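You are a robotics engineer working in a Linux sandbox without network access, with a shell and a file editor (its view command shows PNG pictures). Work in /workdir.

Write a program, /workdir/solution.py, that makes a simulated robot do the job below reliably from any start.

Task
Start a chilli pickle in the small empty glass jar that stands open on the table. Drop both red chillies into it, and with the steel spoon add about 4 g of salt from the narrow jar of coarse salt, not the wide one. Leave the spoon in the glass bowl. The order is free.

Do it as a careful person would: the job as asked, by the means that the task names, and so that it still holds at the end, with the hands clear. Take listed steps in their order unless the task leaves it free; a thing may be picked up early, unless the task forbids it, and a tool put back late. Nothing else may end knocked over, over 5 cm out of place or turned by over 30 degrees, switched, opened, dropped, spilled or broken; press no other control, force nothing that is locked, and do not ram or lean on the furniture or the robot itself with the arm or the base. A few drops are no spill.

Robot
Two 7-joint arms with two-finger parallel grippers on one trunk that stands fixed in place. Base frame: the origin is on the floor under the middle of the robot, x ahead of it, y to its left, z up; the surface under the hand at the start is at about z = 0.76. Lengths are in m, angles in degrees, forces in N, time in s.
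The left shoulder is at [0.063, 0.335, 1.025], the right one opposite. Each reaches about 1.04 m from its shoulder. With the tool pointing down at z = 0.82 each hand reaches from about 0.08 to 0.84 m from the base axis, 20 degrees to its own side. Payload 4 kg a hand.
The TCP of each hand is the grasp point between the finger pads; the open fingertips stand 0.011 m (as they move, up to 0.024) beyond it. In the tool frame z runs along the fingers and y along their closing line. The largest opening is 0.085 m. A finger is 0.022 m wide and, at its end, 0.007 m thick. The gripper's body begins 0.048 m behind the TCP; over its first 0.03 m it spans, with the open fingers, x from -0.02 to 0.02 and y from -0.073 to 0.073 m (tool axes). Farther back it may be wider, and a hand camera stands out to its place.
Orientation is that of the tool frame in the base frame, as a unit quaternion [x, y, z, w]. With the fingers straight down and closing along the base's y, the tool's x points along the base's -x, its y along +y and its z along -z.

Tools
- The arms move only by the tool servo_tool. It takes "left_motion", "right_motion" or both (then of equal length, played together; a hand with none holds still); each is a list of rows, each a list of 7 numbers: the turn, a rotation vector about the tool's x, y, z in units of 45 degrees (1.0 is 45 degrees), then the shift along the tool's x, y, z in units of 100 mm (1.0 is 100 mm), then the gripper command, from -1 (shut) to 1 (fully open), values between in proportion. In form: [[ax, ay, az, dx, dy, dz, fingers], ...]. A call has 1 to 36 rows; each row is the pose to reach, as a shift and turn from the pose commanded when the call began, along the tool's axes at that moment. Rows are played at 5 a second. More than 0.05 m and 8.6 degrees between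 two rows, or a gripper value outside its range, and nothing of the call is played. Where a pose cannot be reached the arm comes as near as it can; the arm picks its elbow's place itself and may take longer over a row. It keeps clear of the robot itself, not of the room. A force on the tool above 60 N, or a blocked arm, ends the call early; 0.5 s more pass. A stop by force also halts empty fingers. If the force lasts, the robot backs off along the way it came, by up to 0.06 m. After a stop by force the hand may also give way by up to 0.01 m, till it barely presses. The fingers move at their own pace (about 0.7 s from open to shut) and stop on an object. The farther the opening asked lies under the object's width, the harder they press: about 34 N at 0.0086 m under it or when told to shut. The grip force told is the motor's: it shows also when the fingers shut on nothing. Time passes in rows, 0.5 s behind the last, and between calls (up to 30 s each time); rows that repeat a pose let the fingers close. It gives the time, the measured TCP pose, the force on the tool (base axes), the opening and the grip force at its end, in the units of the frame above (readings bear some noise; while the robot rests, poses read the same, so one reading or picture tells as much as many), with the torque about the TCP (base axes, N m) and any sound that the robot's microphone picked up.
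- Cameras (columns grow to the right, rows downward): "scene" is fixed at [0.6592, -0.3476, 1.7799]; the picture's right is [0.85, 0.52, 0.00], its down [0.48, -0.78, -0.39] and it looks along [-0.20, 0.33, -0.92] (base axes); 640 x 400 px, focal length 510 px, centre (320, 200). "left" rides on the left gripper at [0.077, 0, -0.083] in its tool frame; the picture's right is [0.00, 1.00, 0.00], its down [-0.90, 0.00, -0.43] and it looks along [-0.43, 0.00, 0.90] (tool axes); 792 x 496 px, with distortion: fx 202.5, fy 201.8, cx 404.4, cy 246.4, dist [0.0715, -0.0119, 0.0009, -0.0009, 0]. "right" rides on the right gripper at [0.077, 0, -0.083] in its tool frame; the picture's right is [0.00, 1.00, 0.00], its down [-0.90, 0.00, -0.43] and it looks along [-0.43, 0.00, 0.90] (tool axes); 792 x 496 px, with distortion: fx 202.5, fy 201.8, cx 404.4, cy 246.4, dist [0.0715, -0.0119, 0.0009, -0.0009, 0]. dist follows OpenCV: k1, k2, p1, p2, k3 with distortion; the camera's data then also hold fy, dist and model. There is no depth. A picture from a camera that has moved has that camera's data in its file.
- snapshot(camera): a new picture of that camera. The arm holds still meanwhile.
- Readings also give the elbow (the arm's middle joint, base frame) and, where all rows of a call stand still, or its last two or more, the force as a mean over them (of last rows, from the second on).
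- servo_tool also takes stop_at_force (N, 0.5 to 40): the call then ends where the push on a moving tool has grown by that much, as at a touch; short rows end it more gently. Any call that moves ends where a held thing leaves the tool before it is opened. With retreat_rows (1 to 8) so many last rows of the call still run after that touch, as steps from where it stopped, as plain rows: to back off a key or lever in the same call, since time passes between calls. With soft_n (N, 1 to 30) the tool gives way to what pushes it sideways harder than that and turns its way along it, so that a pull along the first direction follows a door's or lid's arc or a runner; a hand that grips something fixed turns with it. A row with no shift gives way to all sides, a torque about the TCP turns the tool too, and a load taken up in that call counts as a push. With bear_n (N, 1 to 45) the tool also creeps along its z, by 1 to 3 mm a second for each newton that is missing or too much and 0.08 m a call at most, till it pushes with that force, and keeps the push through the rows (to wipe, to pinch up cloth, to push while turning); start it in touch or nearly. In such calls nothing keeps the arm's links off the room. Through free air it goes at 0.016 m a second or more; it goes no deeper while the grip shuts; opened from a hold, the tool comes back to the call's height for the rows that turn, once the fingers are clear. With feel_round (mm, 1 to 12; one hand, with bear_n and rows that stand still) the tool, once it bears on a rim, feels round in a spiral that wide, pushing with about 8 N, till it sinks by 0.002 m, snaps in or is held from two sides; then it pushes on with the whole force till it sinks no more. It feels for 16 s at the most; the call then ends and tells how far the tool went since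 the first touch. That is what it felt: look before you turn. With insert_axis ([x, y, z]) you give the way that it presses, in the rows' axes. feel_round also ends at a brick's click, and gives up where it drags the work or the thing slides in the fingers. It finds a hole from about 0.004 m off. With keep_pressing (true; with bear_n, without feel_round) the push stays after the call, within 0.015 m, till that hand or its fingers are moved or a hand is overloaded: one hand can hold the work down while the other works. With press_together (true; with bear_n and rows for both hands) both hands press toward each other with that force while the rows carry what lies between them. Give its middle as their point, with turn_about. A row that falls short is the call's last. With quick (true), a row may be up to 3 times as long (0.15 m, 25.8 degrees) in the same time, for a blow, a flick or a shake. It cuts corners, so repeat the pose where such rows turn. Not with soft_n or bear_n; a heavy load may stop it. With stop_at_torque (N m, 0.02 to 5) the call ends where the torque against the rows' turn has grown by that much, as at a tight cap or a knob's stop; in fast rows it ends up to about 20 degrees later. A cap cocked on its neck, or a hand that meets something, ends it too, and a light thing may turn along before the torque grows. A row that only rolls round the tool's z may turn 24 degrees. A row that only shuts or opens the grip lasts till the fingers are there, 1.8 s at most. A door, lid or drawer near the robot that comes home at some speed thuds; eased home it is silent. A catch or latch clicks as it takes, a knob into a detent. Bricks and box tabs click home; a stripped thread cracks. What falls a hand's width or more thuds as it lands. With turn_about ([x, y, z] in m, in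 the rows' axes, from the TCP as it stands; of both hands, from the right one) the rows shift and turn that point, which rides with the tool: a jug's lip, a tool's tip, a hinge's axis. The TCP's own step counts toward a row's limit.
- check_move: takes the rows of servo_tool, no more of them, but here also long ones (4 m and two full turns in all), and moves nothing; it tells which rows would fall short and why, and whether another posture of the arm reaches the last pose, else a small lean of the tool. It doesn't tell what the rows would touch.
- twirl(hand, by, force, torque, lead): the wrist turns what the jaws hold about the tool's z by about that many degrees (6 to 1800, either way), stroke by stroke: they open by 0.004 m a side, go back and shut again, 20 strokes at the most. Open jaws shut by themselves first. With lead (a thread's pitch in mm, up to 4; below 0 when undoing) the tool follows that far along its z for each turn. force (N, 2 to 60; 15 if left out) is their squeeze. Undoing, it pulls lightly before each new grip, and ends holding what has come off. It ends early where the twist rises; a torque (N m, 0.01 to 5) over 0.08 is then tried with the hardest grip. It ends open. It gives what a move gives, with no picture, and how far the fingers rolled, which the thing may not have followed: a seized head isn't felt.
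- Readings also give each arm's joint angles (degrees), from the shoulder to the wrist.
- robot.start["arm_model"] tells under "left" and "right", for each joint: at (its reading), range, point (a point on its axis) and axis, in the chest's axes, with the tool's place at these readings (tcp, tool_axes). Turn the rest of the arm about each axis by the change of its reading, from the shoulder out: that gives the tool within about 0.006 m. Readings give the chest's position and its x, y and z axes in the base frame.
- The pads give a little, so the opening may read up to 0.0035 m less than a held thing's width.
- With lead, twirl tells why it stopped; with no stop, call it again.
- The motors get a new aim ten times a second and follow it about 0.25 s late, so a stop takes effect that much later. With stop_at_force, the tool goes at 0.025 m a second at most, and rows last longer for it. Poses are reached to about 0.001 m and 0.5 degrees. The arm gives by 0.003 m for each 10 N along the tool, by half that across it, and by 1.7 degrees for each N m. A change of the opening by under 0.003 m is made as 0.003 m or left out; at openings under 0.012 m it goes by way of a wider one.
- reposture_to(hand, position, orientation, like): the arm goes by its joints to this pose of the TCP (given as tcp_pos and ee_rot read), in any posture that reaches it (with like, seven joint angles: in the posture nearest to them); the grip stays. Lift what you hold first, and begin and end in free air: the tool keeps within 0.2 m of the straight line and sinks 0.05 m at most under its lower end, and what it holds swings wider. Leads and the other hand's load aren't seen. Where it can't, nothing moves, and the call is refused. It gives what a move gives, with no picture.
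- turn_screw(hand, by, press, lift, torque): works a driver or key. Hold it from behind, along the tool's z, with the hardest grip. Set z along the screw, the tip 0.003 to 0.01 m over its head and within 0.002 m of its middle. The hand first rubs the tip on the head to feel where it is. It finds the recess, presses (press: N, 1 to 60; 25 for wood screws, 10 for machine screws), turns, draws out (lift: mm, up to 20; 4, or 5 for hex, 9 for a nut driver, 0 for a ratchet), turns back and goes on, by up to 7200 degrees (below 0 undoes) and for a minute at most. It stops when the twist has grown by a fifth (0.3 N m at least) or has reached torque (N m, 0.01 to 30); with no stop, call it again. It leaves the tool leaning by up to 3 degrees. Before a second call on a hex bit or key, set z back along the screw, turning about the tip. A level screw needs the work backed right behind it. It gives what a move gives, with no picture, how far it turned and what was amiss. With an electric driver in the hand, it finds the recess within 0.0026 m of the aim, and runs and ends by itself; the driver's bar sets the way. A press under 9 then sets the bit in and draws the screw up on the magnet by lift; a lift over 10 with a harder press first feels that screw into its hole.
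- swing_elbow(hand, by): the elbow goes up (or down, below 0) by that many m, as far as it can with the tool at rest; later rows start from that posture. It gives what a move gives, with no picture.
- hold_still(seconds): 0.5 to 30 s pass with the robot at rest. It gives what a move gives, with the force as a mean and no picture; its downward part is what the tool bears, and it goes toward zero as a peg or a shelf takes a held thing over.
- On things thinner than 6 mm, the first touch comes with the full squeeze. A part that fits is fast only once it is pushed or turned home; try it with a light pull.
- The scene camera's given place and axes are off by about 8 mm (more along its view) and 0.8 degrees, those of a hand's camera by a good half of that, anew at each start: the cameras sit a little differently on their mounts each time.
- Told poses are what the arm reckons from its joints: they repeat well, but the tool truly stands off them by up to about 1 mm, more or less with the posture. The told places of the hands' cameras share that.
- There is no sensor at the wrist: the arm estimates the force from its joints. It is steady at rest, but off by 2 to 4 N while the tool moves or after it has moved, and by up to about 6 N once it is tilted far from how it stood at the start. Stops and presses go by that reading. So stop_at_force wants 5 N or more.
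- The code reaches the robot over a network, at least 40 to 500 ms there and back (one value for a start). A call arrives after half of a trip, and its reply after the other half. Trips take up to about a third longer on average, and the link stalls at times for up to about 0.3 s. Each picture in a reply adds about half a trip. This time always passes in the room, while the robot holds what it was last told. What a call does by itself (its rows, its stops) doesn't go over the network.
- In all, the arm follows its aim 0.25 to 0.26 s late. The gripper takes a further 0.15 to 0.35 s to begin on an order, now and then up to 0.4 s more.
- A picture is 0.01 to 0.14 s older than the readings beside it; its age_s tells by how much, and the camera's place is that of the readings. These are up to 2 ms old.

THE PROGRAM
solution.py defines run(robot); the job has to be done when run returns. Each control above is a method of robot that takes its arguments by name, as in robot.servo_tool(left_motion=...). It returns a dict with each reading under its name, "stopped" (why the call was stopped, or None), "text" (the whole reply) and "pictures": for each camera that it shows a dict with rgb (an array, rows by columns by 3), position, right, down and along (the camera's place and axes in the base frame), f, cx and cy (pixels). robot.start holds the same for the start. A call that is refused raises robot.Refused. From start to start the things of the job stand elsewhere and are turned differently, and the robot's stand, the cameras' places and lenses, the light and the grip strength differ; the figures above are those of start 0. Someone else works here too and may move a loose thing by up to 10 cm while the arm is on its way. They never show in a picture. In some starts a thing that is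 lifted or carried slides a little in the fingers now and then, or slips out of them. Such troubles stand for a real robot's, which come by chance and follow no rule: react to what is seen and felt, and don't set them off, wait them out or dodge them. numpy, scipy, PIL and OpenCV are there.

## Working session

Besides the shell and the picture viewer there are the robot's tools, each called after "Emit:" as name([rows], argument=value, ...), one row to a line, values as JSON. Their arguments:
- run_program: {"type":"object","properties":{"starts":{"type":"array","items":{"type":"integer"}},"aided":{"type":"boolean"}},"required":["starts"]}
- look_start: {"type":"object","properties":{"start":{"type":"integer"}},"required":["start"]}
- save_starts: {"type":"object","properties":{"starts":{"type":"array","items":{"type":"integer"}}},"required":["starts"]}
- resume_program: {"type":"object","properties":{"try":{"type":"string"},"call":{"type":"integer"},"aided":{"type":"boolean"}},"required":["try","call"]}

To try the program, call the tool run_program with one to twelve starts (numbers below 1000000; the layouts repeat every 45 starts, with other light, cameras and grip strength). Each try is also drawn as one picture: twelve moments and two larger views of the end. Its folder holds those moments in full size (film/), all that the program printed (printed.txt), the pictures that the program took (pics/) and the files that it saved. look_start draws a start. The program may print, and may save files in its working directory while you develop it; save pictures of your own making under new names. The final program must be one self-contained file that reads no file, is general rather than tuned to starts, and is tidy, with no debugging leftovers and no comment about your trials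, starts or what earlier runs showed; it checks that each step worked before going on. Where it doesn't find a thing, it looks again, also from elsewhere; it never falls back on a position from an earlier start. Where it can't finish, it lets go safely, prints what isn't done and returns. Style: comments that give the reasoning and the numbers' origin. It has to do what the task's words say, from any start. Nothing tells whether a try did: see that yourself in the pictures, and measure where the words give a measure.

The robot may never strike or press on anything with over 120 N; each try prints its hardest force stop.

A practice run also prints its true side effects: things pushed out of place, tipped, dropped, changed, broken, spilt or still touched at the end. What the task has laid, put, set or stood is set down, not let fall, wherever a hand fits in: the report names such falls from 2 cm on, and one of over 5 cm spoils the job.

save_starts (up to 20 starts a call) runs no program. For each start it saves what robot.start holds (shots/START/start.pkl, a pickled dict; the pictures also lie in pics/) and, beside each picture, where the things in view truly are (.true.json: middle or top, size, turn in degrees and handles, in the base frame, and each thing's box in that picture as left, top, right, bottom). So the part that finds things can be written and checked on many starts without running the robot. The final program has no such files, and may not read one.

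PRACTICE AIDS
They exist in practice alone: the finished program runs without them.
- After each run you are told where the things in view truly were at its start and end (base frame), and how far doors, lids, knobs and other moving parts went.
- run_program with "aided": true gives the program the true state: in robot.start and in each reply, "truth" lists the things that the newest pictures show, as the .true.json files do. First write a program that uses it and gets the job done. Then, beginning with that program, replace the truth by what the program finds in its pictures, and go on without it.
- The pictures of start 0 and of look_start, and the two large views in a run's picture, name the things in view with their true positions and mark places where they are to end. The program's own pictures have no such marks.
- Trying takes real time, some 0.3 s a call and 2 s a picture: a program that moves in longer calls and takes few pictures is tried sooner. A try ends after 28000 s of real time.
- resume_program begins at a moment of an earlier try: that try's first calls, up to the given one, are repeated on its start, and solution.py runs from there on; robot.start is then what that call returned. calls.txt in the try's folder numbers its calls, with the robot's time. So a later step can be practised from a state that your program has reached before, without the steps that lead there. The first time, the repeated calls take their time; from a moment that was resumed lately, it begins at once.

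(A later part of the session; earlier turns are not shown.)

```bash
cd /workdir && cat src/60_job.py
```

```text
# ---------------------------------------------------------------- the job

SPOON_TIP = np.array([-0.004, 0, 0.168])
SPOON_BOWL = np.array([-0.004, 0, 0.140])
JAR_TILT = 75               # the salt heaps at about 45 degrees, so it gathers at the low wall and stays in
# Where the hands look from: position, azimuth and dip of the tool. The camera looks 25 degrees lower.
VIEWS = (("left", (0.48, 0.27, 1.04), -8, 56), ("right", (0.46, -0.22, 1.04), 15, 56),
         ("right", (0.68, -0.17, 1.02), 20, 42), ("left", (0.78, 0.25, 1.02), -12, 42))
MORE_VIEWS = (("left", (0.72, 0.45, 1.04), 20, 42), ("right", (0.70, -0.45, 1.04), -15, 42),
              ("right", (0.55, -0.10, 1.06), 35, 65), ("left", (0.55, 0.10, 1.06), -35, 65))
REST = {"left": pose((0.52, 0.33, 1.05), axes(heading(0, 50), UP)), "right": pose((0.57, -0.28, 1.05), axes(heading(58, 15), UP))}


class Slipped(Exception):
    """A thing has left the fingers, or was never between them."""


def back(T, distance):
    return shifted(T, -distance * T[:3, 2])


def spoon_at(point, place, azimuth, dip, roll=0.0):
    """Pose of the spoon with that point of it at that place."""
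    R = axes(heading(azimuth, dip), UP) @ turn([0, 0, 1], roll)
    return pose(place - R @ point, R)


def spoon_in_jar(jar, depth, low, slant, roll=0.0):
    """Pose of the spoon in the tilted jar: its tip so deep under the rim and so far from the axis
    toward the low wall, its handle steeper than the axis by slant."""
    axis = jar[:3, 2]
    down = -unit(UP - axis * axis[2])
    return spoon_at(SPOON_TIP, jar[:3, 3] - depth * axis + low * down, azimuth_of(-axis), dip_of(-axis) + slant, roll)


class Job(Hands):
    def __init__(self, robot):
        super().__init__(robot)
        self.pictures = [self.picture(h, robot.start) for h in HANDS]
        self.places = {}                        # middle of each vessel's rim
        self.held = {h: None for h in HANDS}
        self.in_hand = {}                       # pose of the held thing in the tool frame
        self.width = {}                         # opening that the fingers read on it

    # -- moving with things in the hands

    def go(self, hand, *poses, **options):
        arrived = self.move(hand, *poses, **options)
        self.feel(hand, arrived)
        if not arrived:
            raise GiveUp("the %s hand was stopped (%s)" % (hand, self.now["stopped"]))

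    def go_best(self, hand, options, **more):
        try:
            index = self.reach(hand, options, **more)
        except GiveUp:
            self.feel(hand, False)
            raise
        self.feel(hand, True)
        return index

    def feel(self, hand, arrived):
        """Fingers that have lost their thing shut further."""
        if self.held[hand] and not arrived:
            self.now = self.robot.hold_still(seconds=1.0)
        for h in HANDS:
            if self.held[h] and self.opening(h) < 0.6 * self.width[h]:
                name, self.held[h], self.load[h] = self.held[h], None, []
                raise Slipped("the %s slipped out of the %s hand" % (name, h))

    def grasp(self, hand, name, widths, in_hand, balls):
        """Shuts the fingers; balls (x, y, z, radius) give the thing's bulk in its own frame."""
        width = self.fingers(hand, 0.0)
        if not widths[0] <= width <= widths[1]:
            self.fingers(hand, min(0.085, widths[1] + 0.02))
            self.go(hand, shifted(back(self.aim[hand], 0.06), 0.02 * UP))
            raise Slipped("the %s hand did not get hold of the %s" % (hand, name))
        self.held[hand], self.width[hand], self.in_hand[hand] = name, width, in_hand
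        self.load[hand] = [(*carry(in_hand, ball[:3]), ball[3]) for ball in balls]

    def release(self, hand, opening):
        self.held[hand], self.load[hand] = None, []
        self.fingers(hand, opening)

    def holding(self, hand, thing):
        """The tool pose that has the held thing at this pose."""
        return thing @ inverse(self.in_hand[hand])

    def rest(self, hand):
        self.go_best(hand, [(0, [REST[hand]])], opening=None if self.held[hand] else 0.085)

    # -- looking

    def look_from(self, hand, position, azimuth, dip):
        self.go_best(hand, [(0, [pose(position, axes(heading(azimuth, dip), UP))])])
        return self.picture(hand)

    def note(self, name, place):
        self.places[name] = place
        self.room.glass[name] = (place[0], place[1], RIMS[name][2], RIMS[name][1] + 0.001)
        self.room.clear(place, RIMS[name][2] + 0.03)

    def survey(self):
        """Looks over the table, sets the cameras right and finds the three vessels."""
        for views in (VIEWS, MORE_VIEWS):
            self.pictures += [self.look_from(*view) for view in views]
            calibrate(self.pictures[-8:], self.mounts)
            self.room.survey(self.pictures)
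            for name in ("salt jar", "glass bowl", "empty jar"):
                others = [place for other, place in self.places.items() if other != name]
                place, score = find_vessel(self.pictures, name, *WORKTOP, others)
                DEBUG(name, place.round(4), round(score, 2))
                if score > 0.27:
                    self.note(name, place)
            if len(self.places) == 3:
                return

    def still_there(self, name, picture):
        """Checks a vessel's place in a new picture, and makes it more exact."""
        place, score = find_vessel([picture], name, self.places[name], 0.012)
        DEBUG('   check', name, (place - self.places[name]).round(4), round(score, 2))
        if score > 0.22:
            self.note(name, place)
        return score > 0.22

    def find_again(self, name, hand):
        """A vessel is not where it was: it may have been moved by up to 0.1 m."""
        last, shoulder = self.places[name], self.arms[hand].shoulder
        toward = azimuth_of(last - shoulder)
        pictures = []
        self.go(hand, shifted(back(self.aim[hand], 0.03), UP * max(0, 1.0 - self.aim[hand][2, 3])))
        for turned, reach in ((-15, 0.15), (20, 0.15), (-35, 0.3), (40, 0.3)):
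            options = [(abs(d - 0.16) * 20 + abs(turned - t) / 20,
                        [pose(last - d * heading(toward + t) + 0.16 * UP, axes(heading(toward + t, 35), UP))])
                       for d in (0.16, 0.22, 0.3) for t in (turned, turned / 2)]
            self.go_best(hand, options)
            pictures.append(self.picture(hand))
            others = [place for other, place in self.places.items() if other != name]
            place, score = find_vessel(pictures, name, last, reach, others)
            DEBUG('   again', name, place.round(4), round(score, 2))
            if len(pictures) > 1 and score > 0.27:
                return self.note(name, place)
        raise GiveUp("the %s is not to be seen" % name)

    def come_to(self, hand, name, options_for, **more):
        """Goes to the first pose of the best option for that vessel, and from there makes sure that it
        has not been moved meanwhile. Returns that option's poses for its exact place, and the picture."""
        for _ in range(4):
            index = self.go_best(hand, options_for(self.places[name]), **more)
            picture = self.picture(hand)
            if self.still_there(name, picture):
                return options_for(self.places[name])[index][1], picture
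            self.find_again(name, hand)
        raise GiveUp("the %s does not stay in its place" % name)

    # -- the spoon

    SPOON_BALLS = [(0, 0, 0.07, 0.008), (0, 0, 0.1, 0.008), (-0.002, 0, 0.13, 0.016), (-0.002, 0, 0.153, 0.016)]

    def from_behind(self, spoon):
        """The right hand takes the handle's last 40 mm, in line with it; it keeps 15 mm from the bowl's rim."""
        grip = spoon @ pose((0, 0, 0.017))
        return [shifted(back(grip, 0.075), 0.02 * UP), back(grip, 0.05), grip, shifted(back(grip, 0.01), 0.09 * UP)]

    def see_spoon(self, pictures):
        spoon, fit = find_leaning_spoon(pictures, self.places["glass bowl"])
        if fit < 0.25:
            raise GiveUp("the spoon is not to be seen in the glass bowl")
        for along in (0, 0.03):
            self.room.clear(carry(spoon, (0, 0, along)), 0.035)
        return spoon

    def turn_spoon(self, spoon, turns):
        """The left hand pinches the handle from above and turns the spoon round in its bowl by one
        of these (penalty, degrees). Returns the spoon's new pose."""
        bowl = self.places["glass bowl"]

        def keys(spoon, by, dip, side, swing):
            outward = azimuth_of(-spoon[:3, 2])
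            z = heading(outward, dip)
            grip = pose(carry(spoon, (0, 0, 0.029)) - 0.014 * z, axes(z, side * heading(outward, dip - 90)))
            steps = np.linspace(0, by, 1 + int(np.ceil(abs(by) / swing)))
            arc = [swung(shifted(grip, 0.012 * UP), bowl, UP, step) for step in steps]
            view = shifted(back(grip, 0.08), 0.02 * UP - 0.07 * heading(outward) * (side > 0))     # the bowl clear of the fingers
            return [view, back(grip, 0.06), grip, *arc, shifted(arc[-1], -0.0115 * UP), shifted(back(arc[-1], 0.05), 0.04 * UP)]

        ways = [(penalty + abs(dip - 70) / 10 + (side < 0), (by, dip, side))
                for penalty, by in turns for dip in (50, 60, 70, 85) for side in (1, -1)]
        index = self.go_best("left", [(p, keys(spoon, *way, 30)) for p, way in ways], opening=0.036, skip=("glass bowl",))
        self.fingers("left", 0.085)
        picture = self.picture("left")
        if not self.still_there("glass bowl", picture):
            self.find_again("glass bowl", "left")
            return self.see_spoon([self.picture("left")])
        bowl, spoon = self.places["glass bowl"], self.see_spoon([picture])
        _, over, grip, *arc, down, away = keys(spoon, *ways[index][1], 7.5)
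        self.go("left", over, opening=0.036, step=0.015)
        self.go("left", grip, step=0.015)
        self.grasp("left", "spoon", (0.009, 0.016), inverse(grip) @ spoon, [])
        self.go("left", arc[0], step=0.006)
        self.go("left", *arc[1:], swing=8)
        self.go("left", down, step=0.004)
        self.release("left", 0.036)
        self.go("left", away)
        return swung(spoon, bowl, UP, ways[index][1][0])

    def take_spoon(self, spoon):
        """The scoop needs the spoon in line with the right hand. Where its handle points away from
        that hand, the left one turns it first."""
        for _ in range(5):
            bowl = self.places["glass bowl"]
            now = azimuth_of(-spoon[:3, 2])
            off = wrap(azimuth_of(self.arms["right"].shoulder - bowl) - now)
            turns = [0] + [wrap(off + more) for more in range(-45, 46, 15)]
            options = [(abs(wrap(by - off)) / 15, self.from_behind(swung(spoon, bowl, UP, by))) for by in turns]
            ranked = self.rank("right", options, 0.036, ("glass bowl", "left"))
            if not ranked:
                raise GiveUp("the right hand cannot get at the spoon")
            costs = {turns[index]: cost for cost, index, _ in ranked[::-1]}
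            if costs.get(0, np.inf) > ranked[0][0] + 8:
                good = sorted(costs, key=costs.get)[:3]
                whole = [(costs[by] + abs(by + more) / 90, by + more) for by in good for more in (0, -360 * np.sign(by))]
                partly = [(30, part * by) for _, by in whole[:2] for part in (0.35, 0.6)]
                spoon = self.turn_spoon(spoon, whole + partly)
                self.rest("left")
                continue
            self.go_best("right", [(0, self.from_behind(spoon))], opening=0.036, skip=("glass bowl",))
            picture = self.picture("right")
            if not self.still_there("glass bowl", picture):
                self.find_again("glass bowl", "right")
                spoon = self.see_spoon([self.picture("right")])
                continue
            spoon = self.see_spoon([picture])
            _, near, grip, up = self.from_behind(spoon)
            self.go("right", near, grip, step=0.015)
            self.grasp("right", "spoon", (0.009, 0.016), inverse(grip) @ spoon, self.SPOON_BALLS)
            self.go("right", up, step=0.02)
            return self.rest("right")
        raise GiveUp("the spoon could not be taken")

    def see_held_spoon(self):
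        picture = self.picture("right")
        seen, fit = fit_held_spoon([picture], [picture.tool], self.in_hand["right"])
        if fit > 0.2:
            self.in_hand["right"] = seen

    def lay_spoon_down(self):
        """Leans the spoon in the glass bowl, 1 mm over where it will rest."""
        self.see_held_spoon()

        def options(bowl):
            toward = azimuth_of(self.arms["right"].shoulder - bowl)
            rests = leaning(bowl, np.array([[toward + more, 0, SPOON_OVERHANG, SPOON_SLOPE, 0.001] for more in range(-45, 46, 15)]))
            grips = [self.holding("right", rest) for rest in rests]
            return [(abs(k - 3), [shifted(back(grip, 0.01), 0.09 * UP), shifted(grip, 0.015 * UP), grip, back(grip, 0.05),
                                  shifted(back(grip, 0.07), 0.08 * UP)]) for k, grip in enumerate(grips)]

        (_, near, grip, *away), _ = self.come_to("right", "glass bowl", options, skip=("glass bowl",))
        self.go("right", near, step=0.02)
        self.go("right", grip, step=0.005)
        self.release("right", 0.036)
        self.go("right", *away, step=0.025)

    # -- the salt jar

    def take_salt_jar(self):
        """From the side and low down, near its centre of mass, where the 3.5 N of its weight cannot
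        turn it between the pads. The palm stays just clear of the glass."""
        def options(rim):
            toward = azimuth_of(rim - self.arms["left"].shoulder)
            found = []
            for more, dip, rise in itertools.product(range(-60, 61, 12), (20, 26), (0.0, 0.05)):
                short = 0.002 if dip == 20 else 0.0055
                grip = pose([*rim[:2], TABLE + 0.052] - short * heading(toward + more), axes(heading(toward + more, dip), UP))
                found.append((abs(more) / 25 + (dip - 20) / 3 + rise * 10,
                              [shifted(back(grip, 0.095), (0.015 + rise) * UP), shifted(back(grip, 0.05), rise / 2 * UP),
                               grip, shifted(grip, 0.13 * UP)]))
            return found

        (_, near, grip, up), _ = self.come_to("left", "salt jar", options, opening=0.085, skip=("salt jar",))
        self.go("left", near, grip, step=0.015)
        self.home = pose([*self.places["salt jar"][:2], TABLE + JAR_HEIGHT], axes(UP, grip[:3, 2]))
        self.grasp("left", "salt jar", (0.069, 0.079), inverse(grip) @ self.home, [(0, 0, -0.085, 0.04), (0, 0, -0.03, 0.04)])
        del self.room.glass["salt jar"]
        self.go("left", up, step=0.02)

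    def see_held_jar(self):
        picture = self.picture("left")
        seen, fit = fit_held_jar(picture, self.in_hand["left"])
        if fit > 0.4:
            self.in_hand["left"] = seen
        return picture

    def put_salt_jar_back(self):
        """To the place and the turn that it had. It is lowered till the table takes it."""
        high = shifted(self.home, 0.14 * UP)
        self.go_best("left", [(0, [self.holding("left", high)])], steady=True)
        self.go("left", self.holding("left", shifted(self.home, 0.025 * UP)), step=0.025)
        self.see_held_jar()
        self.go("left", self.holding("left", shifted(self.home, 0.006 * UP)), step=0.008)
        self.move("left", self.holding("left", shifted(self.home, -0.002 * UP)), step=0.002, stop_at_force=8)
        self.release("left", 0.085)
        self.note("salt jar", self.home[:3, 3])
        here = self.aim["left"]
        self.go("left", back(here, 0.05), shifted(back(here, 0.095), 0.065 * UP), step=0.02)

    # -- the salt

    def stations(self):
        """Places to hold the tilted jar, as (penalty, upright pose, tilted pose). It tilts toward the
        right hand, and the left one ends half above it, so that its camera sees into the spoon."""
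        found = []
        for x, y, more in itertools.product((0.58, 0.66, 0.74), (0.08, 0.16, 0.24), (-15, 0, 15)):
            middle = np.array([x, y, 0.985])
            forward = azimuth_of(middle - self.arms["left"].shoulder) + more
            upright = pose(middle + 0.06 * UP, axes(UP, heading(forward)))
            tilted = swung(upright, middle, heading(forward), JAR_TILT)
            found.append((0, upright, swung(tilted, middle, tilted[:3, 2], -JAR_ROLL)))
        return found

    def scoop_keys(self, jar, depth):
        keys = ((-0.03, 0, 0), (0, 0, 5), (0.045, 0.016, 15), (0.058, 0.0295, 15), (depth, 0.0295, 15),
                (depth - 0.002, 0.012, 0), (0.07, -0.004, -10), (0.025, 0.003, -10), (-0.03, 0.003, -12))
        return [self.holding("right", spoon_in_jar(jar, *key)) for key in keys]

    def choose_station(self):
        stations = self.stations()
        costs = np.zeros(len(stations))
        for hand, options in (
                ("left", [(p, [self.holding("left", upright), self.holding("left", tilted)]) for p, upright, tilted in stations]),
                ("right", [(0, self.scoop_keys(tilted, 0.08)) for _, _, tilted in stations])):
            arm = self.arms[hand]
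            paths = [route([self.aim[hand]] + keys, 0.04, 10) for _, keys in options]
            costs += self.costs(hand, *arm.follow(np.tile(self.joints(hand), (len(paths), 1)), paths), self.opening(hand), HANDS)
        DEBUG('   stations', np.sort(costs)[:6].round(1), stations[np.argmin(costs)][1][:3, 3].round(2), round(azimuth_of(stations[np.argmin(costs)][1][:3, 0])))
        if costs.min() >= 100:
            raise GiveUp("the two hands have no place to work together")
        return stations[np.argmin(costs)][1:]

    def dump_options(self, rim):
        """The spoon comes level over the mouth, dips its bowl into it and rolls over."""
        found = []
        toward = azimuth_of(rim - self.arms["right"].shoulder)
        for more, roll in itertools.product(range(-15, 76, 15), (-110, 110)):
            keys = [spoon_at(SPOON_BOWL, rim + rise * UP, toward + more, dip, share * roll)
                    for rise, dip, share in ((0.04, 5, 0), (0.018, 5, 0), (0.006, 20, 0), (-0.006, 35, 0.15), (-0.006, 35, 0.55),
                                             (-0.006, 35, 1), (0.04, 35, 1))]
            found.append((abs(more - 40) / 25, [self.holding("right", key) for key in keys]))
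        return found


JAR_ROLL = 50
```

```bash
cd /workdir && cat exp/e10.py dev/mock.py dev/t.py dev/devlib.py dev/debug.py dev/build.sh; cat /tmp/d.py; ls runs
```

```text
def status(J, tag):
    DEBUG(tag, J.now['time_s'], *[np.round(J.now[h + '_joint angles']).astype(int).tolist() for h in HANDS], J.opening('left'), J.opening('right'))

def run(robot):
    np.set_printoptions(suppress=True)
    J = Job(robot)
    J.survey(); status(J, 'survey')
    spoon = J.see_spoon(J.pictures)
    J.take_spoon(spoon); status(J, 'spoon')
    J.see_held_spoon()
    J.take_salt_jar(); status(J, 'jar')
    J.see_held_jar()
    upright, tilted = J.choose_station()
    for k, depth in enumerate(DEPTHS):
        J.go('left', J.holding('left', upright), J.holding('left', tilted), swing=6); status(J, 'tilted')
        J.go('right', J.scoop_keys(tilted, 0.08)[0])
        J.see_held_jar(); J.see_held_spoon()
        jar = J.tool('left') @ J.in_hand['left']
        keys = J.scoop_keys(jar, depth)
        J.go('right', J.holding('right', spoon_in_jar(jar, 0.025, 0.003, -10)), step=0.015); J.picture('left')
        J.go('right', *keys[2:4], step=0.01, swing=4)
        J.go('right', *keys[4:7], step=0.005, swing=4)
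        J.go('right', keys[7], step=0.01); J.picture('left'); status(J, 'scooped')
        J.go('right', J.holding('right', spoon_in_jar(jar, 0.015, 0.008, -10)), step=0.01); J.picture('left')
        J.go('right', keys[8], step=0.015); J.picture('right')
        J.go('left', J.holding('left', upright), swing=6)
        J.go_best('left', [(0, [J.holding('left', pose((0.62, 0.42, 1.04), axes(UP, heading(5))))])], steady=True)
        if k == 0:
            keys, _ = J.come_to('right', 'empty jar', J.dump_options, skip=('empty jar',), steady=True, step=0.025, swing=5)
        else:
            keys = J.dump_options(np.array([*SPILL, 0.80]))[6][1]
            J.go('right', keys[0], step=0.025, swing=5)
        J.go('right', *keys[1:-1], step=0.008, swing=7); status(J, 'dumped')
        J.go('right', keys[-1], step=0.02)
        if k == 0:
            rim = J.places['empty jar']
            toward = azimuth_of(keys[-1][:3, 2]); roll = -90 if keys[-1][2, 1] * -1 < 0 else 90
            opts = []
            for dip in (30, 38):
                for roll in (-90, 90):
                    R = axes(heading(toward, dip), UP) @ turn([0, 0, 1], roll)
                    opts.append((abs(dip - 38) / 8, [pose([*rim[:2], 1.0] - R @ [0.077, 0, -0.083], R)]))
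            try: J.go_best('right', opts, steady=True); J.picture('right'); status(J, 'count')
            except GiveUp as e: DEBUG(e)
        J.rest('right')
    J.put_salt_jar_back(); status(J, 'back')
    for place, z in ((J.places['empty jar'], 0.915), (SPILL, 0.86)):
        toward = azimuth_of(place[:2] - J.arms['left'].shoulder[:2])
        opts = [(abs(m) / 20 + abs(dip - 55) / 10, [pose([*place[:2], z + 0.11] - R @ [0.077, 0, -0.083], R)]) for m in (-30, 0, 30) for dip in (40, 55) for R in [axes(heading(toward + m, dip), UP)]]
        try: J.go_best('left', opts); J.picture('left')
        except GiveUp as e: DEBUG(e)
    J.rest('left')
    J.lay_spoon_down(); status(J, 'laid')
    J.see_spoon([J.picture('right')])
    r = robot.snapshot(camera='scene')
    DEBUG([t for t in r.get('truth', []) if t['name'] in ('empty jar', 'salt jar', 'spoon')], r['text'][:600])
DEPTHS = (0.080, 0.076)
SPILL = np.array([0.62, -0.12])
class MockRobot:
    """kinematics only; pictures come from a survey run, perception is patched by mockjob()"""
    class Refused(Exception): pass
    def __init__(s,n):
        s.start=pickle.load(open(f'/workdir/shots/{n}/start.pkl','rb')); s.now=dict(s.start); s.t=0; s.n=n
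        s.arms={h:Arm(s.start,h) for h in HANDS}; s.q={h:np.radians(s.start[h+'_joint angles']) for h in HANDS}
        s.cmd={h:s.arms[h].forward(s.q[h])[0] for h in HANDS}; s.log=[]; s.block={h:0 for h in HANDS}; s.reposes=0; s.pics=0; s.now['stopped']=None
    def read(s):
        for h in HANDS:
            T=s.arms[h].forward(s.q[h])[0]; s.now[h+'_tcp_pos']=T[:3,3]; s.now[h+'_ee_rot']=Rotation.from_matrix(T[:3,:3]).as_quat(); s.now[h+'_joint angles']=np.degrees(s.q[h])
        s.now['time_s']=round(s.t,1); return dict(s.now)
    def snapshot(s,camera): s.t+=.4; s.pics+=1; return dict(s.start,text='')
    def hold_still(s,seconds): s.t+=seconds; return s.read()
    def servo_tool(s,**k):
        for h in HANDS:
            if h+'_motion' in k:
                rows=k[h+'_motion']; assert 1<=len(rows)<=36
                P=[s.cmd[h]@pose(np.array(r[3:6])*.1,Rotation.from_rotvec(np.array(r[:3])*np.pi/4).as_matrix()) for r in rows]
                for A,B in zip([s.cmd[h]]+P,P):
                    d,a=gap(A,B); assert d<=0.05 and a<=8.6,(d,a)
                qs,e=s.arms[h].follow(s.q[h][None],[route([s.cmd[h]]+P,0.02,4)]); s.q[h]=qs[0,-1]; s.cmd[h]=P[-1]
                if e.max()>0.003: print('   MOCK short',h,e.max(),np.degrees(s.q[h]).round()); s.cmd[h]=s.arms[h].forward(s.q[h])[0]
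                s.now[h+'_gripper_width']=max(s.block[h],(rows[-1][6]+1)*0.0425); s.t+=len(rows)*.2+.9
        return s.read()
    def reposture_to(s,hand,position,orientation,like):
        T=pose(position,Rotation.from_quat(orientation).as_matrix()); q=s.arms[hand].approach(np.radians(like)[None],T[None],10)[0][0]
        s.t+=1+np.degrees(abs(q-s.q[hand]).max())/20; s.q[hand]=q; s.cmd[hand]=T; s.reposes+=1; return s.read()
def _swing(s,hand,by):
    u=s.arms[hand].upright([s.cmd[hand]]); s.q[hand]=u[0 if s.q[hand][5]>0 else 1]; s.t+=3; return s.read()
MockRobot.swing_elbow=_swing
def _survey(self):
    n=self.robot.n
    for v in VIEWS: self.look_from(*v)
    self.room.heights[:]=TABLE; P=self.room.grid.points(0)[...,:2]; T=truth(n)
    for t in T:
        if t['name'] not in RIMS and t['name'] not in('spoon','chilli') and t['foot_top_z'][1]>0.775 and max(t['size'][:2])<0.3:
            m=np.linalg.norm(P-t['centre'][:2],axis=-1)<min(t['size'][:2])/2+0.01; self.room.heights[m]=np.maximum(self.room.heights[m],min(0.885,t['foot_top_z'][1]+0.015))
    b=tfind(n,'glass bowl')[0]; R=turn(UP,b['yaw']+90); bc=np.array(b['centre'])
    for off,r,top in(((.192,.287),.068,.885),((-.148,.007),.045,.82),((-.098,.247),.08,.80),((.07,.27),.04,.83)):
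        self.room.heights[np.linalg.norm(P-(bc+R@[*off,0])[:2],axis=-1)<r]=top
    for name in RIMS: self.note(name,np.array([*tfind(n,name)[0]['centre'][:2],RIMS[name][1]]))
    self.robot.spoon=leaning(self.places['glass bowl'],np.array([[b['yaw']+90+6.7,6.5,.0585,24.4,0]]))[0]
def _grasp(self,hand,name,widths,in_hand,balls):
    self.robot.block[hand]=sum(widths)/2; _g(self,hand,name,widths,in_hand,balls)
def _release(self,hand,opening):
    if self.held[hand]=='spoon': self.robot.spoon=self.tool(hand)@self.in_hand[hand]
    self.robot.block[hand]=0; _r(self,hand,opening)
_g,_r=Job.grasp,Job.release
Job.survey=_survey; Job.grasp=_grasp; Job.release=_release
Job.still_there=lambda s,n,p:True
Job.see_spoon=lambda s,p:s.robot.spoon
Job.see_held_spoon=lambda s:s.picture('right'); Job.see_held_jar=lambda s:s.picture('left')
import sys
exec(open('/workdir/dev/devlib.py').read()); exec(open('/workdir/dev/mock.py').read()); exec(open(sys.argv[1]).read())
import traceback
if os.environ.get('V'):
    _p=Hands.play
    def _play(self,hand,path,*a,**k):
        r=_p(self,hand,path,*a,**k); T=self.tool(hand)
        print('     play',hand,len(path),T[:3,3].round(2),round(azimuth_of(T[:3,2])),round(dip_of(T[:3,2])),np.degrees(self.joints(hand)).round().astype(int).tolist(),[f.name for f in traceback.extract_stack()][2:5]); return r
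    Hands.play=_play
for n in map(int,sys.argv[2:]):
    r=MockRobot(n); t=time.time(); print('== start',n)
    try: run(r)
    except GiveUp as e: print('GIVEUP',e, traceback.extract_tb(e.__traceback__)[1].lineno,[f.name for f in traceback.extract_tb(e.__traceback__)])
    print('reposes',r.reposes,'pics',r.pics,'cpu',round(time.time()-t,1))
import glob,json,os,sys,time,pickle
def loadsrc(upto='99'):
    src=''.join(open(f).read() for f in sorted(glob.glob('/workdir/src/*.py')) if os.path.basename(f)[:2]<=upto)
    open('/tmp/_all.py','w').write(src)
    return compile(src,'/tmp/_all.py','exec')
exec(loadsrc()); np.set_printoptions(suppress=True,linewidth=200); DEBUG=print
def new_mounts(): return {n:np.zeros(6) for n in('left','right','scene')}
def loadpic(f,mounts,opening=0.085):
    d=json.load(open(f[:-4]+'.json')); d['rgb']=cv2.imread(f)[:,:,::-1].copy(); n=f[:-4].split('_')[-1]
    p=Picture(d,mounts[n],n); p.opening=opening; p.file=f; return p
def draw(im,p,pts,col=(0,255,0),sc=1,off=(0,0)):
    for u,v in (p.project(pts)-off+0.5)*sc-0.5:
        if abs(u)<1e4 and abs(v)<1e4: cv2.circle(im,(int(round(u)),int(round(v))),1,col,-1)
def zoom(p,box,sc): 
    x0,y0,x1,y1=box; return cv2.resize(p.rgb[y0:y1,x0:x1],None,fx=sc,fy=sc,interpolation=cv2.INTER_CUBIC)
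def tile(ims,cols):
    ims=[np.dstack([i]*3) if i.ndim==2 else i for i in ims]
    H=max(i.shape[0] for i in ims); W=max(i.shape[1] for i in ims)
    ims=[cv2.copyMakeBorder(np.ascontiguousarray(i),0,H-i.shape[0],0,W-i.shape[1],0) for i in ims]
    while len(ims)%cols: ims.append(np.zeros_like(ims[0]))
    return np.vstack([np.hstack(ims[i:i+cols]) for i in range(0,len(ims),cols)])
def save(im,f='/workdir/view/a.png'): cv2.imwrite(f,np.clip(im,0,255).astype(np.uint8)[:,:,::-1])
def truth(s):
    th={}
    for c in ['scene','left','right']:
        for t in json.load(open(f'/workdir/shots/{s}/pics/000_{c}.true.json'))['things']:
            th.setdefault((t['name'],tuple(t['centre'])),t)
    return list(th.values())
def tfind(s,name): return [t for t in truth(s) if t['name']==name]
def survey(s,run='009'):
    f=f'/workdir/dev/cache_{run}_{s}.pkl'; m=new_mounts()
    pics=[loadpic(x,m) for x in sorted(glob.glob(f'/workdir/runs/{run}_start{s}/pics/*.png')) if 'scene' not in x][:6]
    if os.path.exists(f):
        for k,v in pickle.load(open(f,'rb')).items(): m[k][:]=v
    else:
        t=time.time(); n=calibrate(pics,m); print('cal',s,n,round(time.time()-t,1)); pickle.dump(m,open(f,'wb'))
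    return pics
CAM=pose((0.077,0,-0.083),Rotation.from_matrix(np.column_stack([[0,1,0],[-.9026,0,-.4305],[-.4305,0,.9026]])).as_matrix())
def runpics(s,run):
    P=survey(s,run); m={p.name:p.mount for p in P}; out={}
    for f in sorted(glob.glob(f'/workdir/runs/{run}_start{s}/pics/*.png')):
        if 'scene' in f: continue
        p=loadpic(f,m); p.tool=p.told@inverse(CAM); out[os.path.basename(f)[:3] if '000' not in os.path.basename(f) else p.name]=p
    return out

def DEBUG(*a):
    np.set_printoptions(suppress=True, linewidth=200)
    with open('log.txt', 'a') as f: print(*a, file=f)
#!/bin/bash
# build.sh [exp file] : solution.py = src/*.py + debug + experiment
cd /workdir; cat src/*.py dev/debug.py $1 > solution.py; python3 -m py_compile solution.py && wc -l solution.py
exec(open('/workdir/dev/devlib.py').read())
# (start, left pic, believed jar in hand, depth, low, right pic, believed spoon in hand)
CASES=[(6,'050',[0.0682,-0.0007,-0.0243,20.8943],.025,.003,'048',[0.0045,0.0004,-0.0168,-2.7148,0.0166]),
(4,'053',[0.0631,0.0003,-0.0219,22.1522],.025,.003,'050',[0,0,-0.017,0,0]),
(9,'052',[0.0678,-0.0002,-0.024,21.1234],.025,.003,'049',[0.005,0,-0.0199,-3.1924,0.2701]),
(6,'092',[0.0684,-0.001,-0.0238,20.7667],.025,.003,'090',[0.0065,0.001,-0.0178,-3.4661,0.2322]),
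(6,'058',[0.0682,-0.0007,-0.0243,20.8943],.015,.008,'048',[0.0045,0.0004,-0.0168,-2.7148,0.0166]),
(4,'060',[0.0631,0.0003,-0.0219,22.1522],.015,.008,'050',[0,0,-0.017,0,0]),
(9,'059',[0.0678,-0.0002,-0.024,21.1234],.015,.008,'049',[0.005,0,-0.0199,-3.1924,0.2701]),
(6,'099',[0.0684,-0.001,-0.0238,20.7667],.015,.008,'090',[0.0065,0.001,-0.0178,-3.4661,0.2322]),
(6,'056',[0.0682,-0.0007,-0.0243,20.8943],.025,.003,'048',[0.0045,0.0004,-0.0168,-2.7148,0.0166]),
(4,'058',[0.0631,0.0003,-0.0219,22.1522],.025,.003,'050',[0,0,-0.017,0,0]),
(9,'057',[0.0678,-0.0002,-0.024,21.1234],.025,.003,'049',[0.005,0,-0.0199,-3.1924,0.2701]),
(6,'097',[0.0684,-0.001,-0.0238,20.7667],.025,.003,'090',[0.0065,0.001,-0.0178,-3.4661,0.2322])]
Q={s:runpics(s,'011') for s in (4,6,9)}
def case(c):
    s,k,j,d,w,kr,h=c; p=Q[s][k]; p.opening=0.075; jar=p.tool@held_jar_poses(np.array([j]))[0]
    sp=spoon_in_jar(jar,d,w,-10); H=held_spoon_poses(np.array([h]))[0]; Q[s][kr].opening=0.013
    return p,jar,sp,sp@inverse(H),H,Q[s][kr]
003_start0
004_start0
005_start2
006_start2
007_start2
008_start2
009_start1
009_start18
009_start3
009_start4
009_start5
009_start6
010_start1
010_start4
010_start6
010_start9
011_start1
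011_start4
011_start6
011_start9
```

```bash
cd /workdir && ls runs/011_start6 runs/011_start6/pics | head -80; cat runs/011_start6/log.txt; cat runs/011_start6/calls.txt | cut -c1-110 | sed -n 1,140p
```

```text
runs/011_start6:
calls.txt
film
film.png
log.txt
pics
printed.txt
solution.py

runs/011_start6/pics:
000_left.json
000_left.png
000_right.json
000_right.png
000_scene.json
000_scene.png
003_left.json
003_left.png
006_right.json
006_right.png
008_right.json
008_right.png
010_left.json
010_left.png
014_left.json
014_left.png
029_right.json
029_right.png
036_right.json
036_right.png
038_left.json
038_left.png
043_left.json
043_left.png
047_left.json
047_left.png
048_right.json
048_right.png
050_left.json
050_left.png
056_left.json
056_left.png
058_left.json
058_left.png
061_right.json
061_right.png
066_right.json
066_right.png
070_right.json
070_right.png
073_right.json
073_right.png
077_right.json
077_right.png
082_right.json
082_right.png
089_left.json
089_left.png
090_right.json
090_right.png
092_left.json
092_left.png
097_left.json
097_left.png
099_left.json
099_left.png
101_right.json
101_right.png
115_left.json
115_left.png
122_left.json
122_left.png
124_left.json
124_left.png
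126_right.json
126_right.png
128_right.json
128_right.png
134_right.json
134_right.png
salt jar [0.9552 0.12   0.8835] 0.59
glass bowl [0.6398 0.1076 0.8114] 0.51
empty jar [ 0.7851 -0.0343  0.878 ] 0.59
survey 15.4 [-2, 33, -9, 87, -7, 13, 15] [4, 23, -9, 104, -23, 7, 30] 0.0851 0.0851
   spoon [ 6.8743  6.29    0.0581 24.2957  0.0006] 0.55
   check glass bowl [-0.0013  0.0004  0.    ] 0.57
   spoon [ 6.5488  5.8324  0.0606 25.076  -0.0012] 0.36
   elbow right [-0.043  0.15   0.046] [  8.  44. -12. 133.  33. -58.   6.] (np.float64(0.00040925272411103635), np.float64(0.14528767889551375)) 51.1
   check glass bowl [0.0025 0.0001 0.    ] 0.56
   spoon [225.3405   7.0242   0.0598  24.4891   0.0004] 0.35
spoon 59.7 [-11, -1, -10, 121, -1, 20, 1] [-36, 32, -8, 112, 99, -73, -38] 0.0851 0.0131
   held spoon [ 0.0014  0.0001 -0.0186 -0.5271  0.0085] 0.26
   check salt jar [0.0007 0.0001 0.    ] 0.54
jar 69.6 [12, 61, -1, 64, 2, -15, 0] [-36, 32, -8, 112, 99, -73, -38] 0.0755 0.0131
   held jar [ 0.0681 -0.0002 -0.0247 20.4889] 0.49 [0.49, 0.36, 0.28, 0.36, 0.34, 0.29, 0.36]
   stations [0.2 0.3 0.3 0.3 0.3 0.3] [0.66 0.08 1.04] -23
tilted 75.6 [22, 29, -7, 94, 38, 24, 43] [-36, 32, -8, 112, 99, -73, -38] 0.0755 0.0131
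   held jar [ 0.0682 -0.0007 -0.0243 20.8943] 0.49 [0.49, 0.49, 0.49, 0.37, 0.22, 0.24, 0.22]
   held spoon [ 0.0045  0.0004 -0.0168 -2.7148  0.0166] 0.3
scooped 88.2 [22, 29, -7, 94, 38, 24, 43] [-21, 48, -21, 114, 80, -68, -16] 0.0755 0.0131
   check empty jar [-0.0003  0.0023  0.    ] 0.18
   again empty jar [ 0.7831 -0.0341  0.878 ] 0.48
   elbow right [-0.017  0.116  0.027] [-14.  26. -22. 103. -73.  24. 102.] (np.float64(0.0006514321994983563), np.float64(0.19690095152981965)) 109.0
   again empty jar [ 0.7811 -0.0335  0.878 ] 0.35
   elbow right [0.014 0.107 0.018] [ -12.   60.   -9.  102. -117.   72.  167.] (np.float64(0.0006826416688049868), np.float64(0.05198789158772078)) 114.6
   check empty jar [0.0014 0.0029 0.    ] 0.24
dumped 120.5 [-8, 31, 7, 138, 12, -58, -7] [1, 41, -4, 93, -85, 34, 9] 0.0755 0.0131
count 124.1 [-8, 31, 7, 138, 12, -58, -7] [22, 49, 1, 72, -65, 25, -9] 0.0755 0.0131
   elbow right [0.108 0.249 0.119] [-41.  33. -16. 112. -79.  69. 141.] (np.float64(0.0007348469228349178), np.float64(0.06865724868089292)) 131.1
tilted 136.6 [21, 29, -9, 94, 39, 25, 42] [-41, 33, -16, 112, -79, 69, 141] 0.0755 0.0131
   held jar [ 0.0684 -0.001  -0.0238 20.7667] 0.48 [0.48, 0.42, 0.34, 0.48, 0.22, 0.33, 0.2]
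   held spoon [ 0.0065  0.001  -0.0178 -3.4661  0.2322] 0.3
scooped 148.1 [21, 29, -8, 94, 39, 25, 42] [-24, 52, -27, 114, -100, 64, 167] 0.0755 0.0131
dumped 169.0 [-8, 31, 8, 138, 13, -59, -7] [-51, 61, -61, 122, 17, -3, 165] 0.0755 0.0131
   elbow right [0.111 0.271 0.152] [-38.  32. -11. 112. -80.  72. 141.] (np.float64(0.0007810249675907216), np.float64(0.2848497153818845)) 177.2
   held jar [ 0.068  -0.0007 -0.0241 20.5166] 0.48 [0.48, 0.48, 0.47, 0.21, 0.36, 0.18, 0.21]
back 191.7 [13, 56, 1, 86, 2, -31, -2] [-38, 32, -11, 112, -80, 72, 141] 0.0851 0.0131
   held spoon [ 0.0054  0.001  -0.0204 -1.9388  0.3395] 0.29
   check glass bowl [-0.002  -0.0005  0.    ] 0.41
laid 210.0 [4, -2, 4, 122, -1, 20, 1] [-9, 43, -18, 115, -102, 48, 159] 0.0851 0.036
   spoon [247.64     0.0786   0.0558  24.4972   0.0003] 0.44
[{'name': 'empty jar', 'centre': [0.749, -0.066, 0.819], 'size': [0.08, 0.08, 0.118], 'yaw': 56.0, 'tilt': 0, 'foot_top_z': [0.76, 0.878]}, {'name': 'spoon', 'centre': [0.621, 0.07, 0.799], 'size': [0.168, 0.037, 0.014], 'yaw': -112.0, 'tilt': 24, 'foot_top_z': [0.758, 0.84]}, {'name': 'salt jar', 'centre': [0.956, 0.12, 0.821], 'size': [0.076, 0.076, 0.123], 'yaw': -77.0, 'tilt': 0, 'foot_top_z': [0.76, 0.883]}] taken
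1 5.5 s servo_tool
2 5.7 s snapshot
3 10.7 s servo_tool
4 10.8 s snapshot
5 13.0 s servo_tool
6 13.1 s snapshot
7 15.4 s servo_tool
8 15.6 s snapshot
9 25.9 s servo_tool
10 27.5 s servo_tool
11 27.7 s snapshot
12 29.8 s servo_tool
13 31.4 s servo_tool
14 32.9 s servo_tool
15 34.1 s servo_tool
16 38.6 s servo_tool
17 39.8 s servo_tool
18 41.0 s servo_tool
19 42.3 s servo_tool
20 46.7 s servo_tool
21 49.2 s servo_tool
22 51.1 s swing_elbow
23 51.3 s snapshot
24 53.4 s servo_tool
25 54.9 s servo_tool
26 56.5 s servo_tool
27 59.7 s servo_tool
28 59.9 s snapshot
29 63.4 s servo_tool
30 63.5 s snapshot
31 65.8 s servo_tool
32 67.5 s servo_tool
33 69.6 s servo_tool
34 69.7 s snapshot
35 75.6 s servo_tool
36 77.9 s servo_tool
37 78.0 s snapshot
38 78.8 s snapshot
39 80.5 s servo_tool
40 80.6 s snapshot
41 83.1 s servo_tool
42 86.5 s servo_tool
43 88.2 s servo_tool
44 88.4 s snapshot
45 90.2 s servo_tool
46 90.4 s snapshot
47 91.7 s servo_tool
48 91.8 s snapshot
49 95.5 s servo_tool
50 97.9 s servo_tool
51 100.2 s servo_tool
52 100.4 s snapshot
53 101.5 s servo_tool
54 104.1 s servo_tool
55 104.2 s snapshot
56 107.0 s servo_tool
57 109.0 s swing_elbow
58 109.2 s snapshot
59 113.2 s servo_tool
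60 114.6 s swing_elbow
61 114.7 s snapshot
62 120.5 s servo_tool
63 121.9 s servo_tool
64 124.1 s servo_tool
65 124.2 s snapshot
66 128.3 s servo_tool
67 131.1 s swing_elbow
68 136.6 s servo_tool
69 138.2 s servo_tool
70 138.3 s snapshot
71 139.0 s snapshot
72 140.8 s servo_tool
73 140.9 s snapshot
74 143.4 s servo_tool
75 146.5 s servo_tool
76 148.1 s servo_tool
77 148.2 s snapshot
78 149.3 s servo_tool
79 149.4 s snapshot
80 150.7 s servo_tool
81 150.9 s snapshot
82 154.7 s servo_tool
83 157.2 s servo_tool
84 163.3 s servo_tool
85 169.0 s servo_tool
86 170.2 s servo_tool
87 173.7 s servo_tool
88 177.2 s swing_elbow
89 181.0 s servo_tool
90 183.4 s servo_tool
91 183.5 s snapshot
92 186.2 s servo_tool
93 187.8 s servo_tool
94 189.4 s servo_tool
95 191.7 s servo_tool
96 194.4 s servo_tool
97 194.5 s snapshot
98 197.5 s servo_tool
99 197.6 s snapshot
100 200.9 s servo_tool
101 201.1 s snapshot
102 203.8 s servo_tool
103 203.9 s snapshot
104 205.4 s servo_tool
105 206.9 s servo_tool
106 208.1 s servo_tool
107 210.0 s servo_tool
108 210.1 s snapshot
109 210.3 s snapshot
```

View /workdir/start0/pics/000_scene.png

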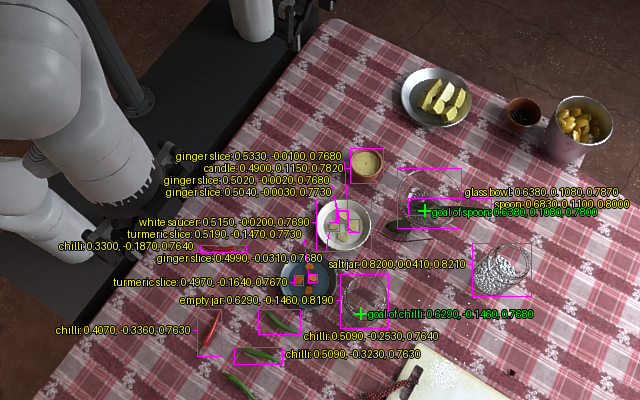

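```bash
cd /workdir && cat dev/crop.py; R=runs/011_start6/pics; python3 dev/crop.py view/a.png 1 2 $R/056_left.png $R/058_left.png $R/082_right.png $R/122_left.png $R/124_left.png $R/061_right.png
```

```text
import sys,cv2,numpy as np
# usage: crop.py out scale cols  file:x0,y0,x1,y1 ...
out=sys.argv[1]; sc=float(sys.argv[2]); cols=int(sys.argv[3]); ims=[]
for a in sys.argv[4:]:
    f,*b=a.split(':'); im=cv2.imread(f)
    if b: x0,y0,x1,y1=map(int,b[0].split(',')); im=im[y0:y1,x0:x1]
    im=cv2.resize(im,None,fx=sc,fy=sc,interpolation=cv2.INTER_CUBIC if sc>1 else cv2.INTER_AREA)
    cv2.putText(im,f.split('/')[-1][:-4],(3,14),0,0.5,(0,255,255),1); ims.append(im)
H=max(i.shape[0] for i in ims); W=max(i.shape[1] for i in ims)
ims=[cv2.copyMakeBorder(i,0,H-i.shape[0],0,W-i.shape[1],0) for i in ims]
while len(ims)%cols: ims.append(np.zeros_like(ims[0]))
cv2.imwrite(out,np.vstack([np.hstack(ims[i:i+cols]) for i in range(0,len(ims),cols)]))
```

View /workdir/view/a.png

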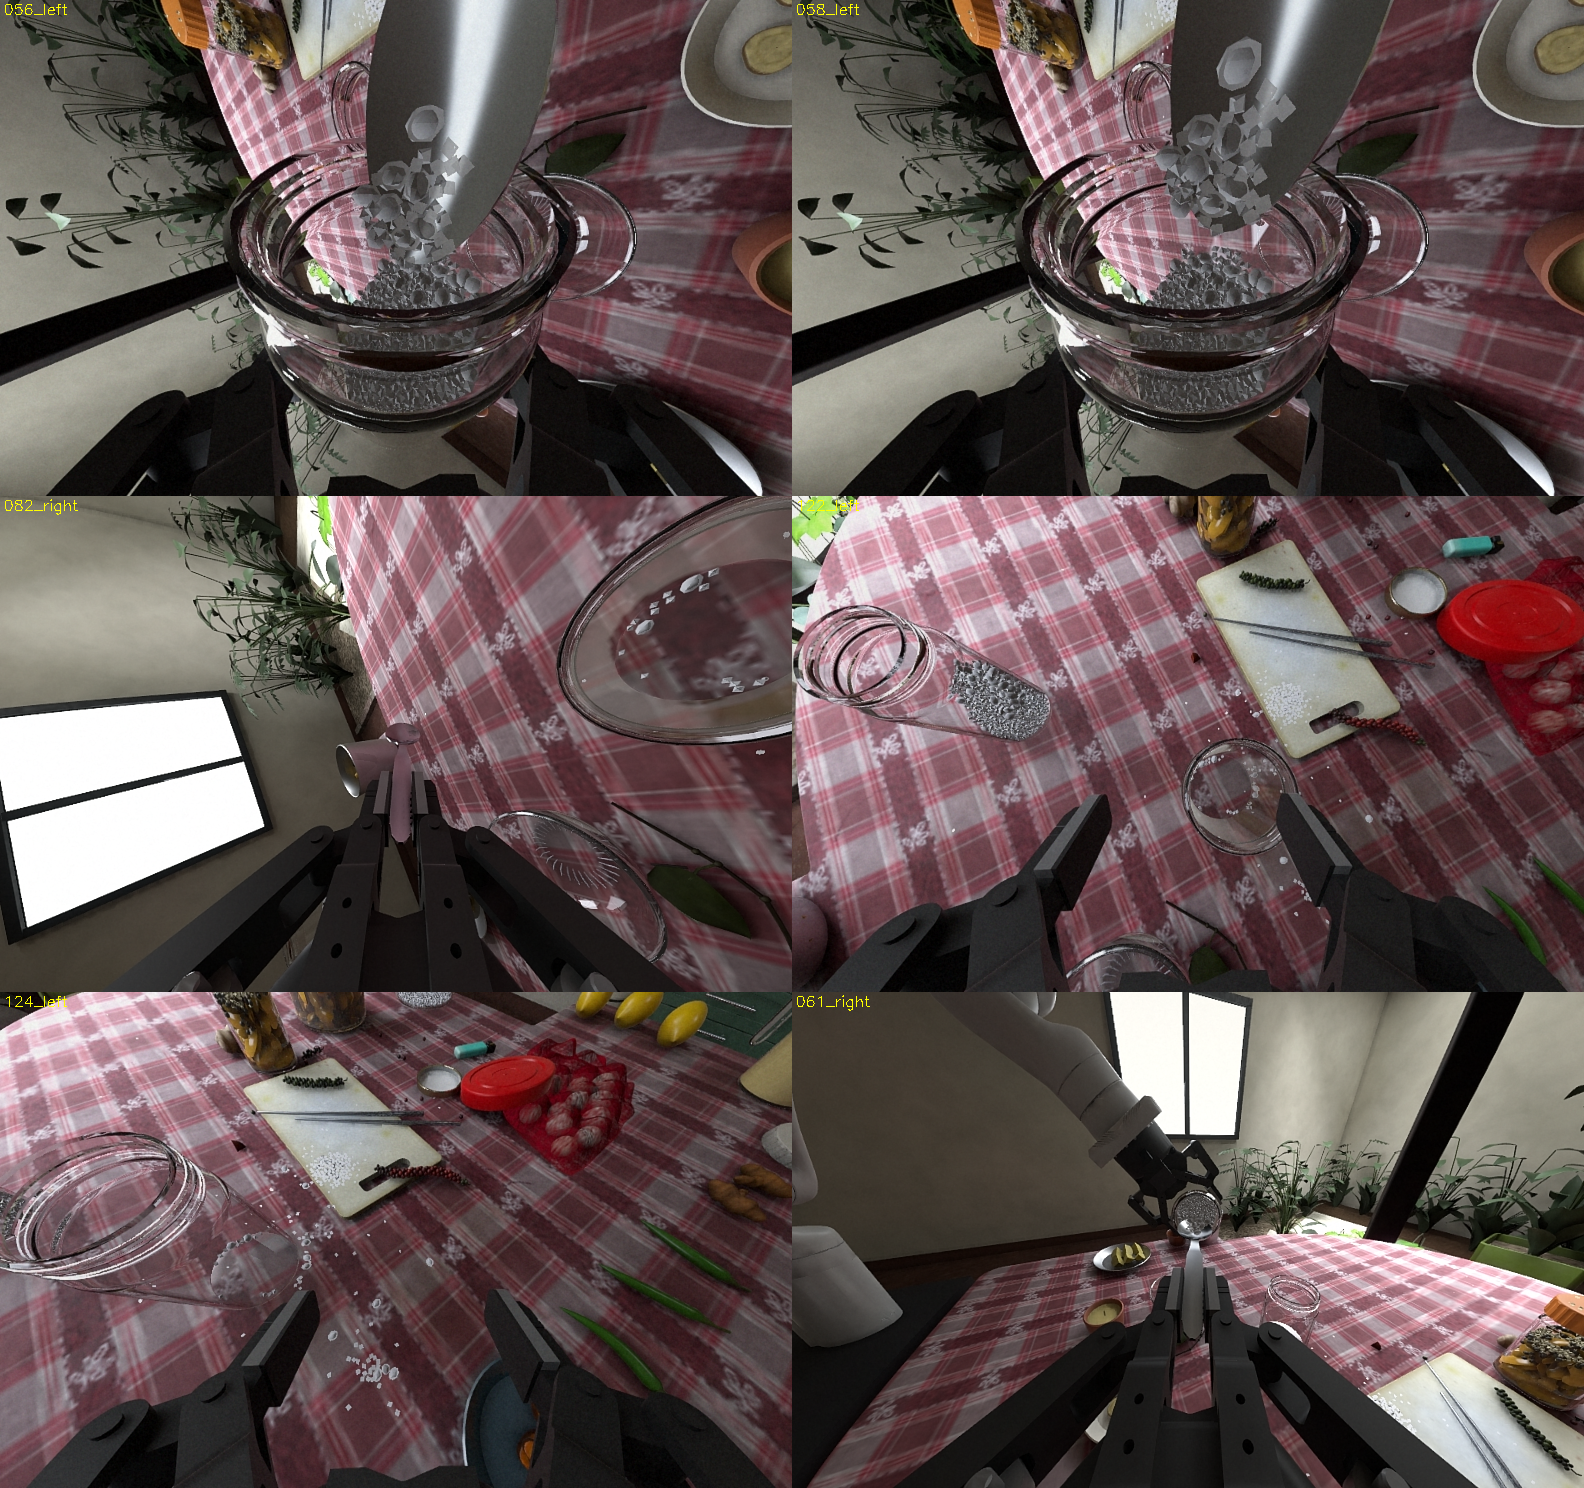

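```bash
cd /workdir && ls -l --time-style=full-iso runs/011_start6/pics/*.png | awk '{print $7,$9}' | sed 's/\.[0-9]* / /' ; cat runs/011_start6/printed.txt | cut -c1-1500 | head -40
```

```text
00:00:00 runs/011_start6/pics/000_left.png
00:00:00 runs/011_start6/pics/000_right.png
00:00:00 runs/011_start6/pics/000_scene.png
00:00:00 runs/011_start6/pics/003_left.png
00:00:00 runs/011_start6/pics/006_right.png
00:00:00 runs/011_start6/pics/008_right.png
00:00:00 runs/011_start6/pics/010_left.png
00:00:00 runs/011_start6/pics/014_left.png
00:00:00 runs/011_start6/pics/029_right.png
00:00:00 runs/011_start6/pics/036_right.png
00:00:00 runs/011_start6/pics/038_left.png
00:00:00 runs/011_start6/pics/043_left.png
00:00:00 runs/011_start6/pics/047_left.png
00:00:00 runs/011_start6/pics/048_right.png
00:00:00 runs/011_start6/pics/050_left.png
00:00:00 runs/011_start6/pics/056_left.png
00:00:00 runs/011_start6/pics/058_left.png
00:00:00 runs/011_start6/pics/061_right.png
00:00:00 runs/011_start6/pics/066_right.png
00:00:00 runs/011_start6/pics/070_right.png
00:00:00 runs/011_start6/pics/073_right.png
00:00:00 runs/011_start6/pics/077_right.png
00:00:00 runs/011_start6/pics/082_right.png
00:00:00 runs/011_start6/pics/089_left.png
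00:00:00 runs/011_start6/pics/090_right.png
00:00:00 runs/011_start6/pics/092_left.png
00:00:00 runs/011_start6/pics/097_left.png
00:00:00 runs/011_start6/pics/099_left.png
00:00:00 runs/011_start6/pics/101_right.png
00:00:00 runs/011_start6/pics/115_left.png
00:00:00 runs/011_start6/pics/122_left.png
00:00:00 runs/011_start6/pics/124_left.png
00:00:00 runs/011_start6/pics/126_right.png
00:00:00 runs/011_start6/pics/128_right.png
00:00:00 runs/011_start6/pics/134_right.png
00:00:00 runs/011_start6/pics/135_scene.png
```

```bash
cd /workdir && R=runs/011_start6/pics; python3 dev/crop.py view/a.png 5 2 $R/056_left.png:340,90,500,280 $R/058_left.png:350,25,510,240 $R/082_right.png:600,50,780,220 $R/124_left.png:290,280,450,440
```

```text
(no output)
```

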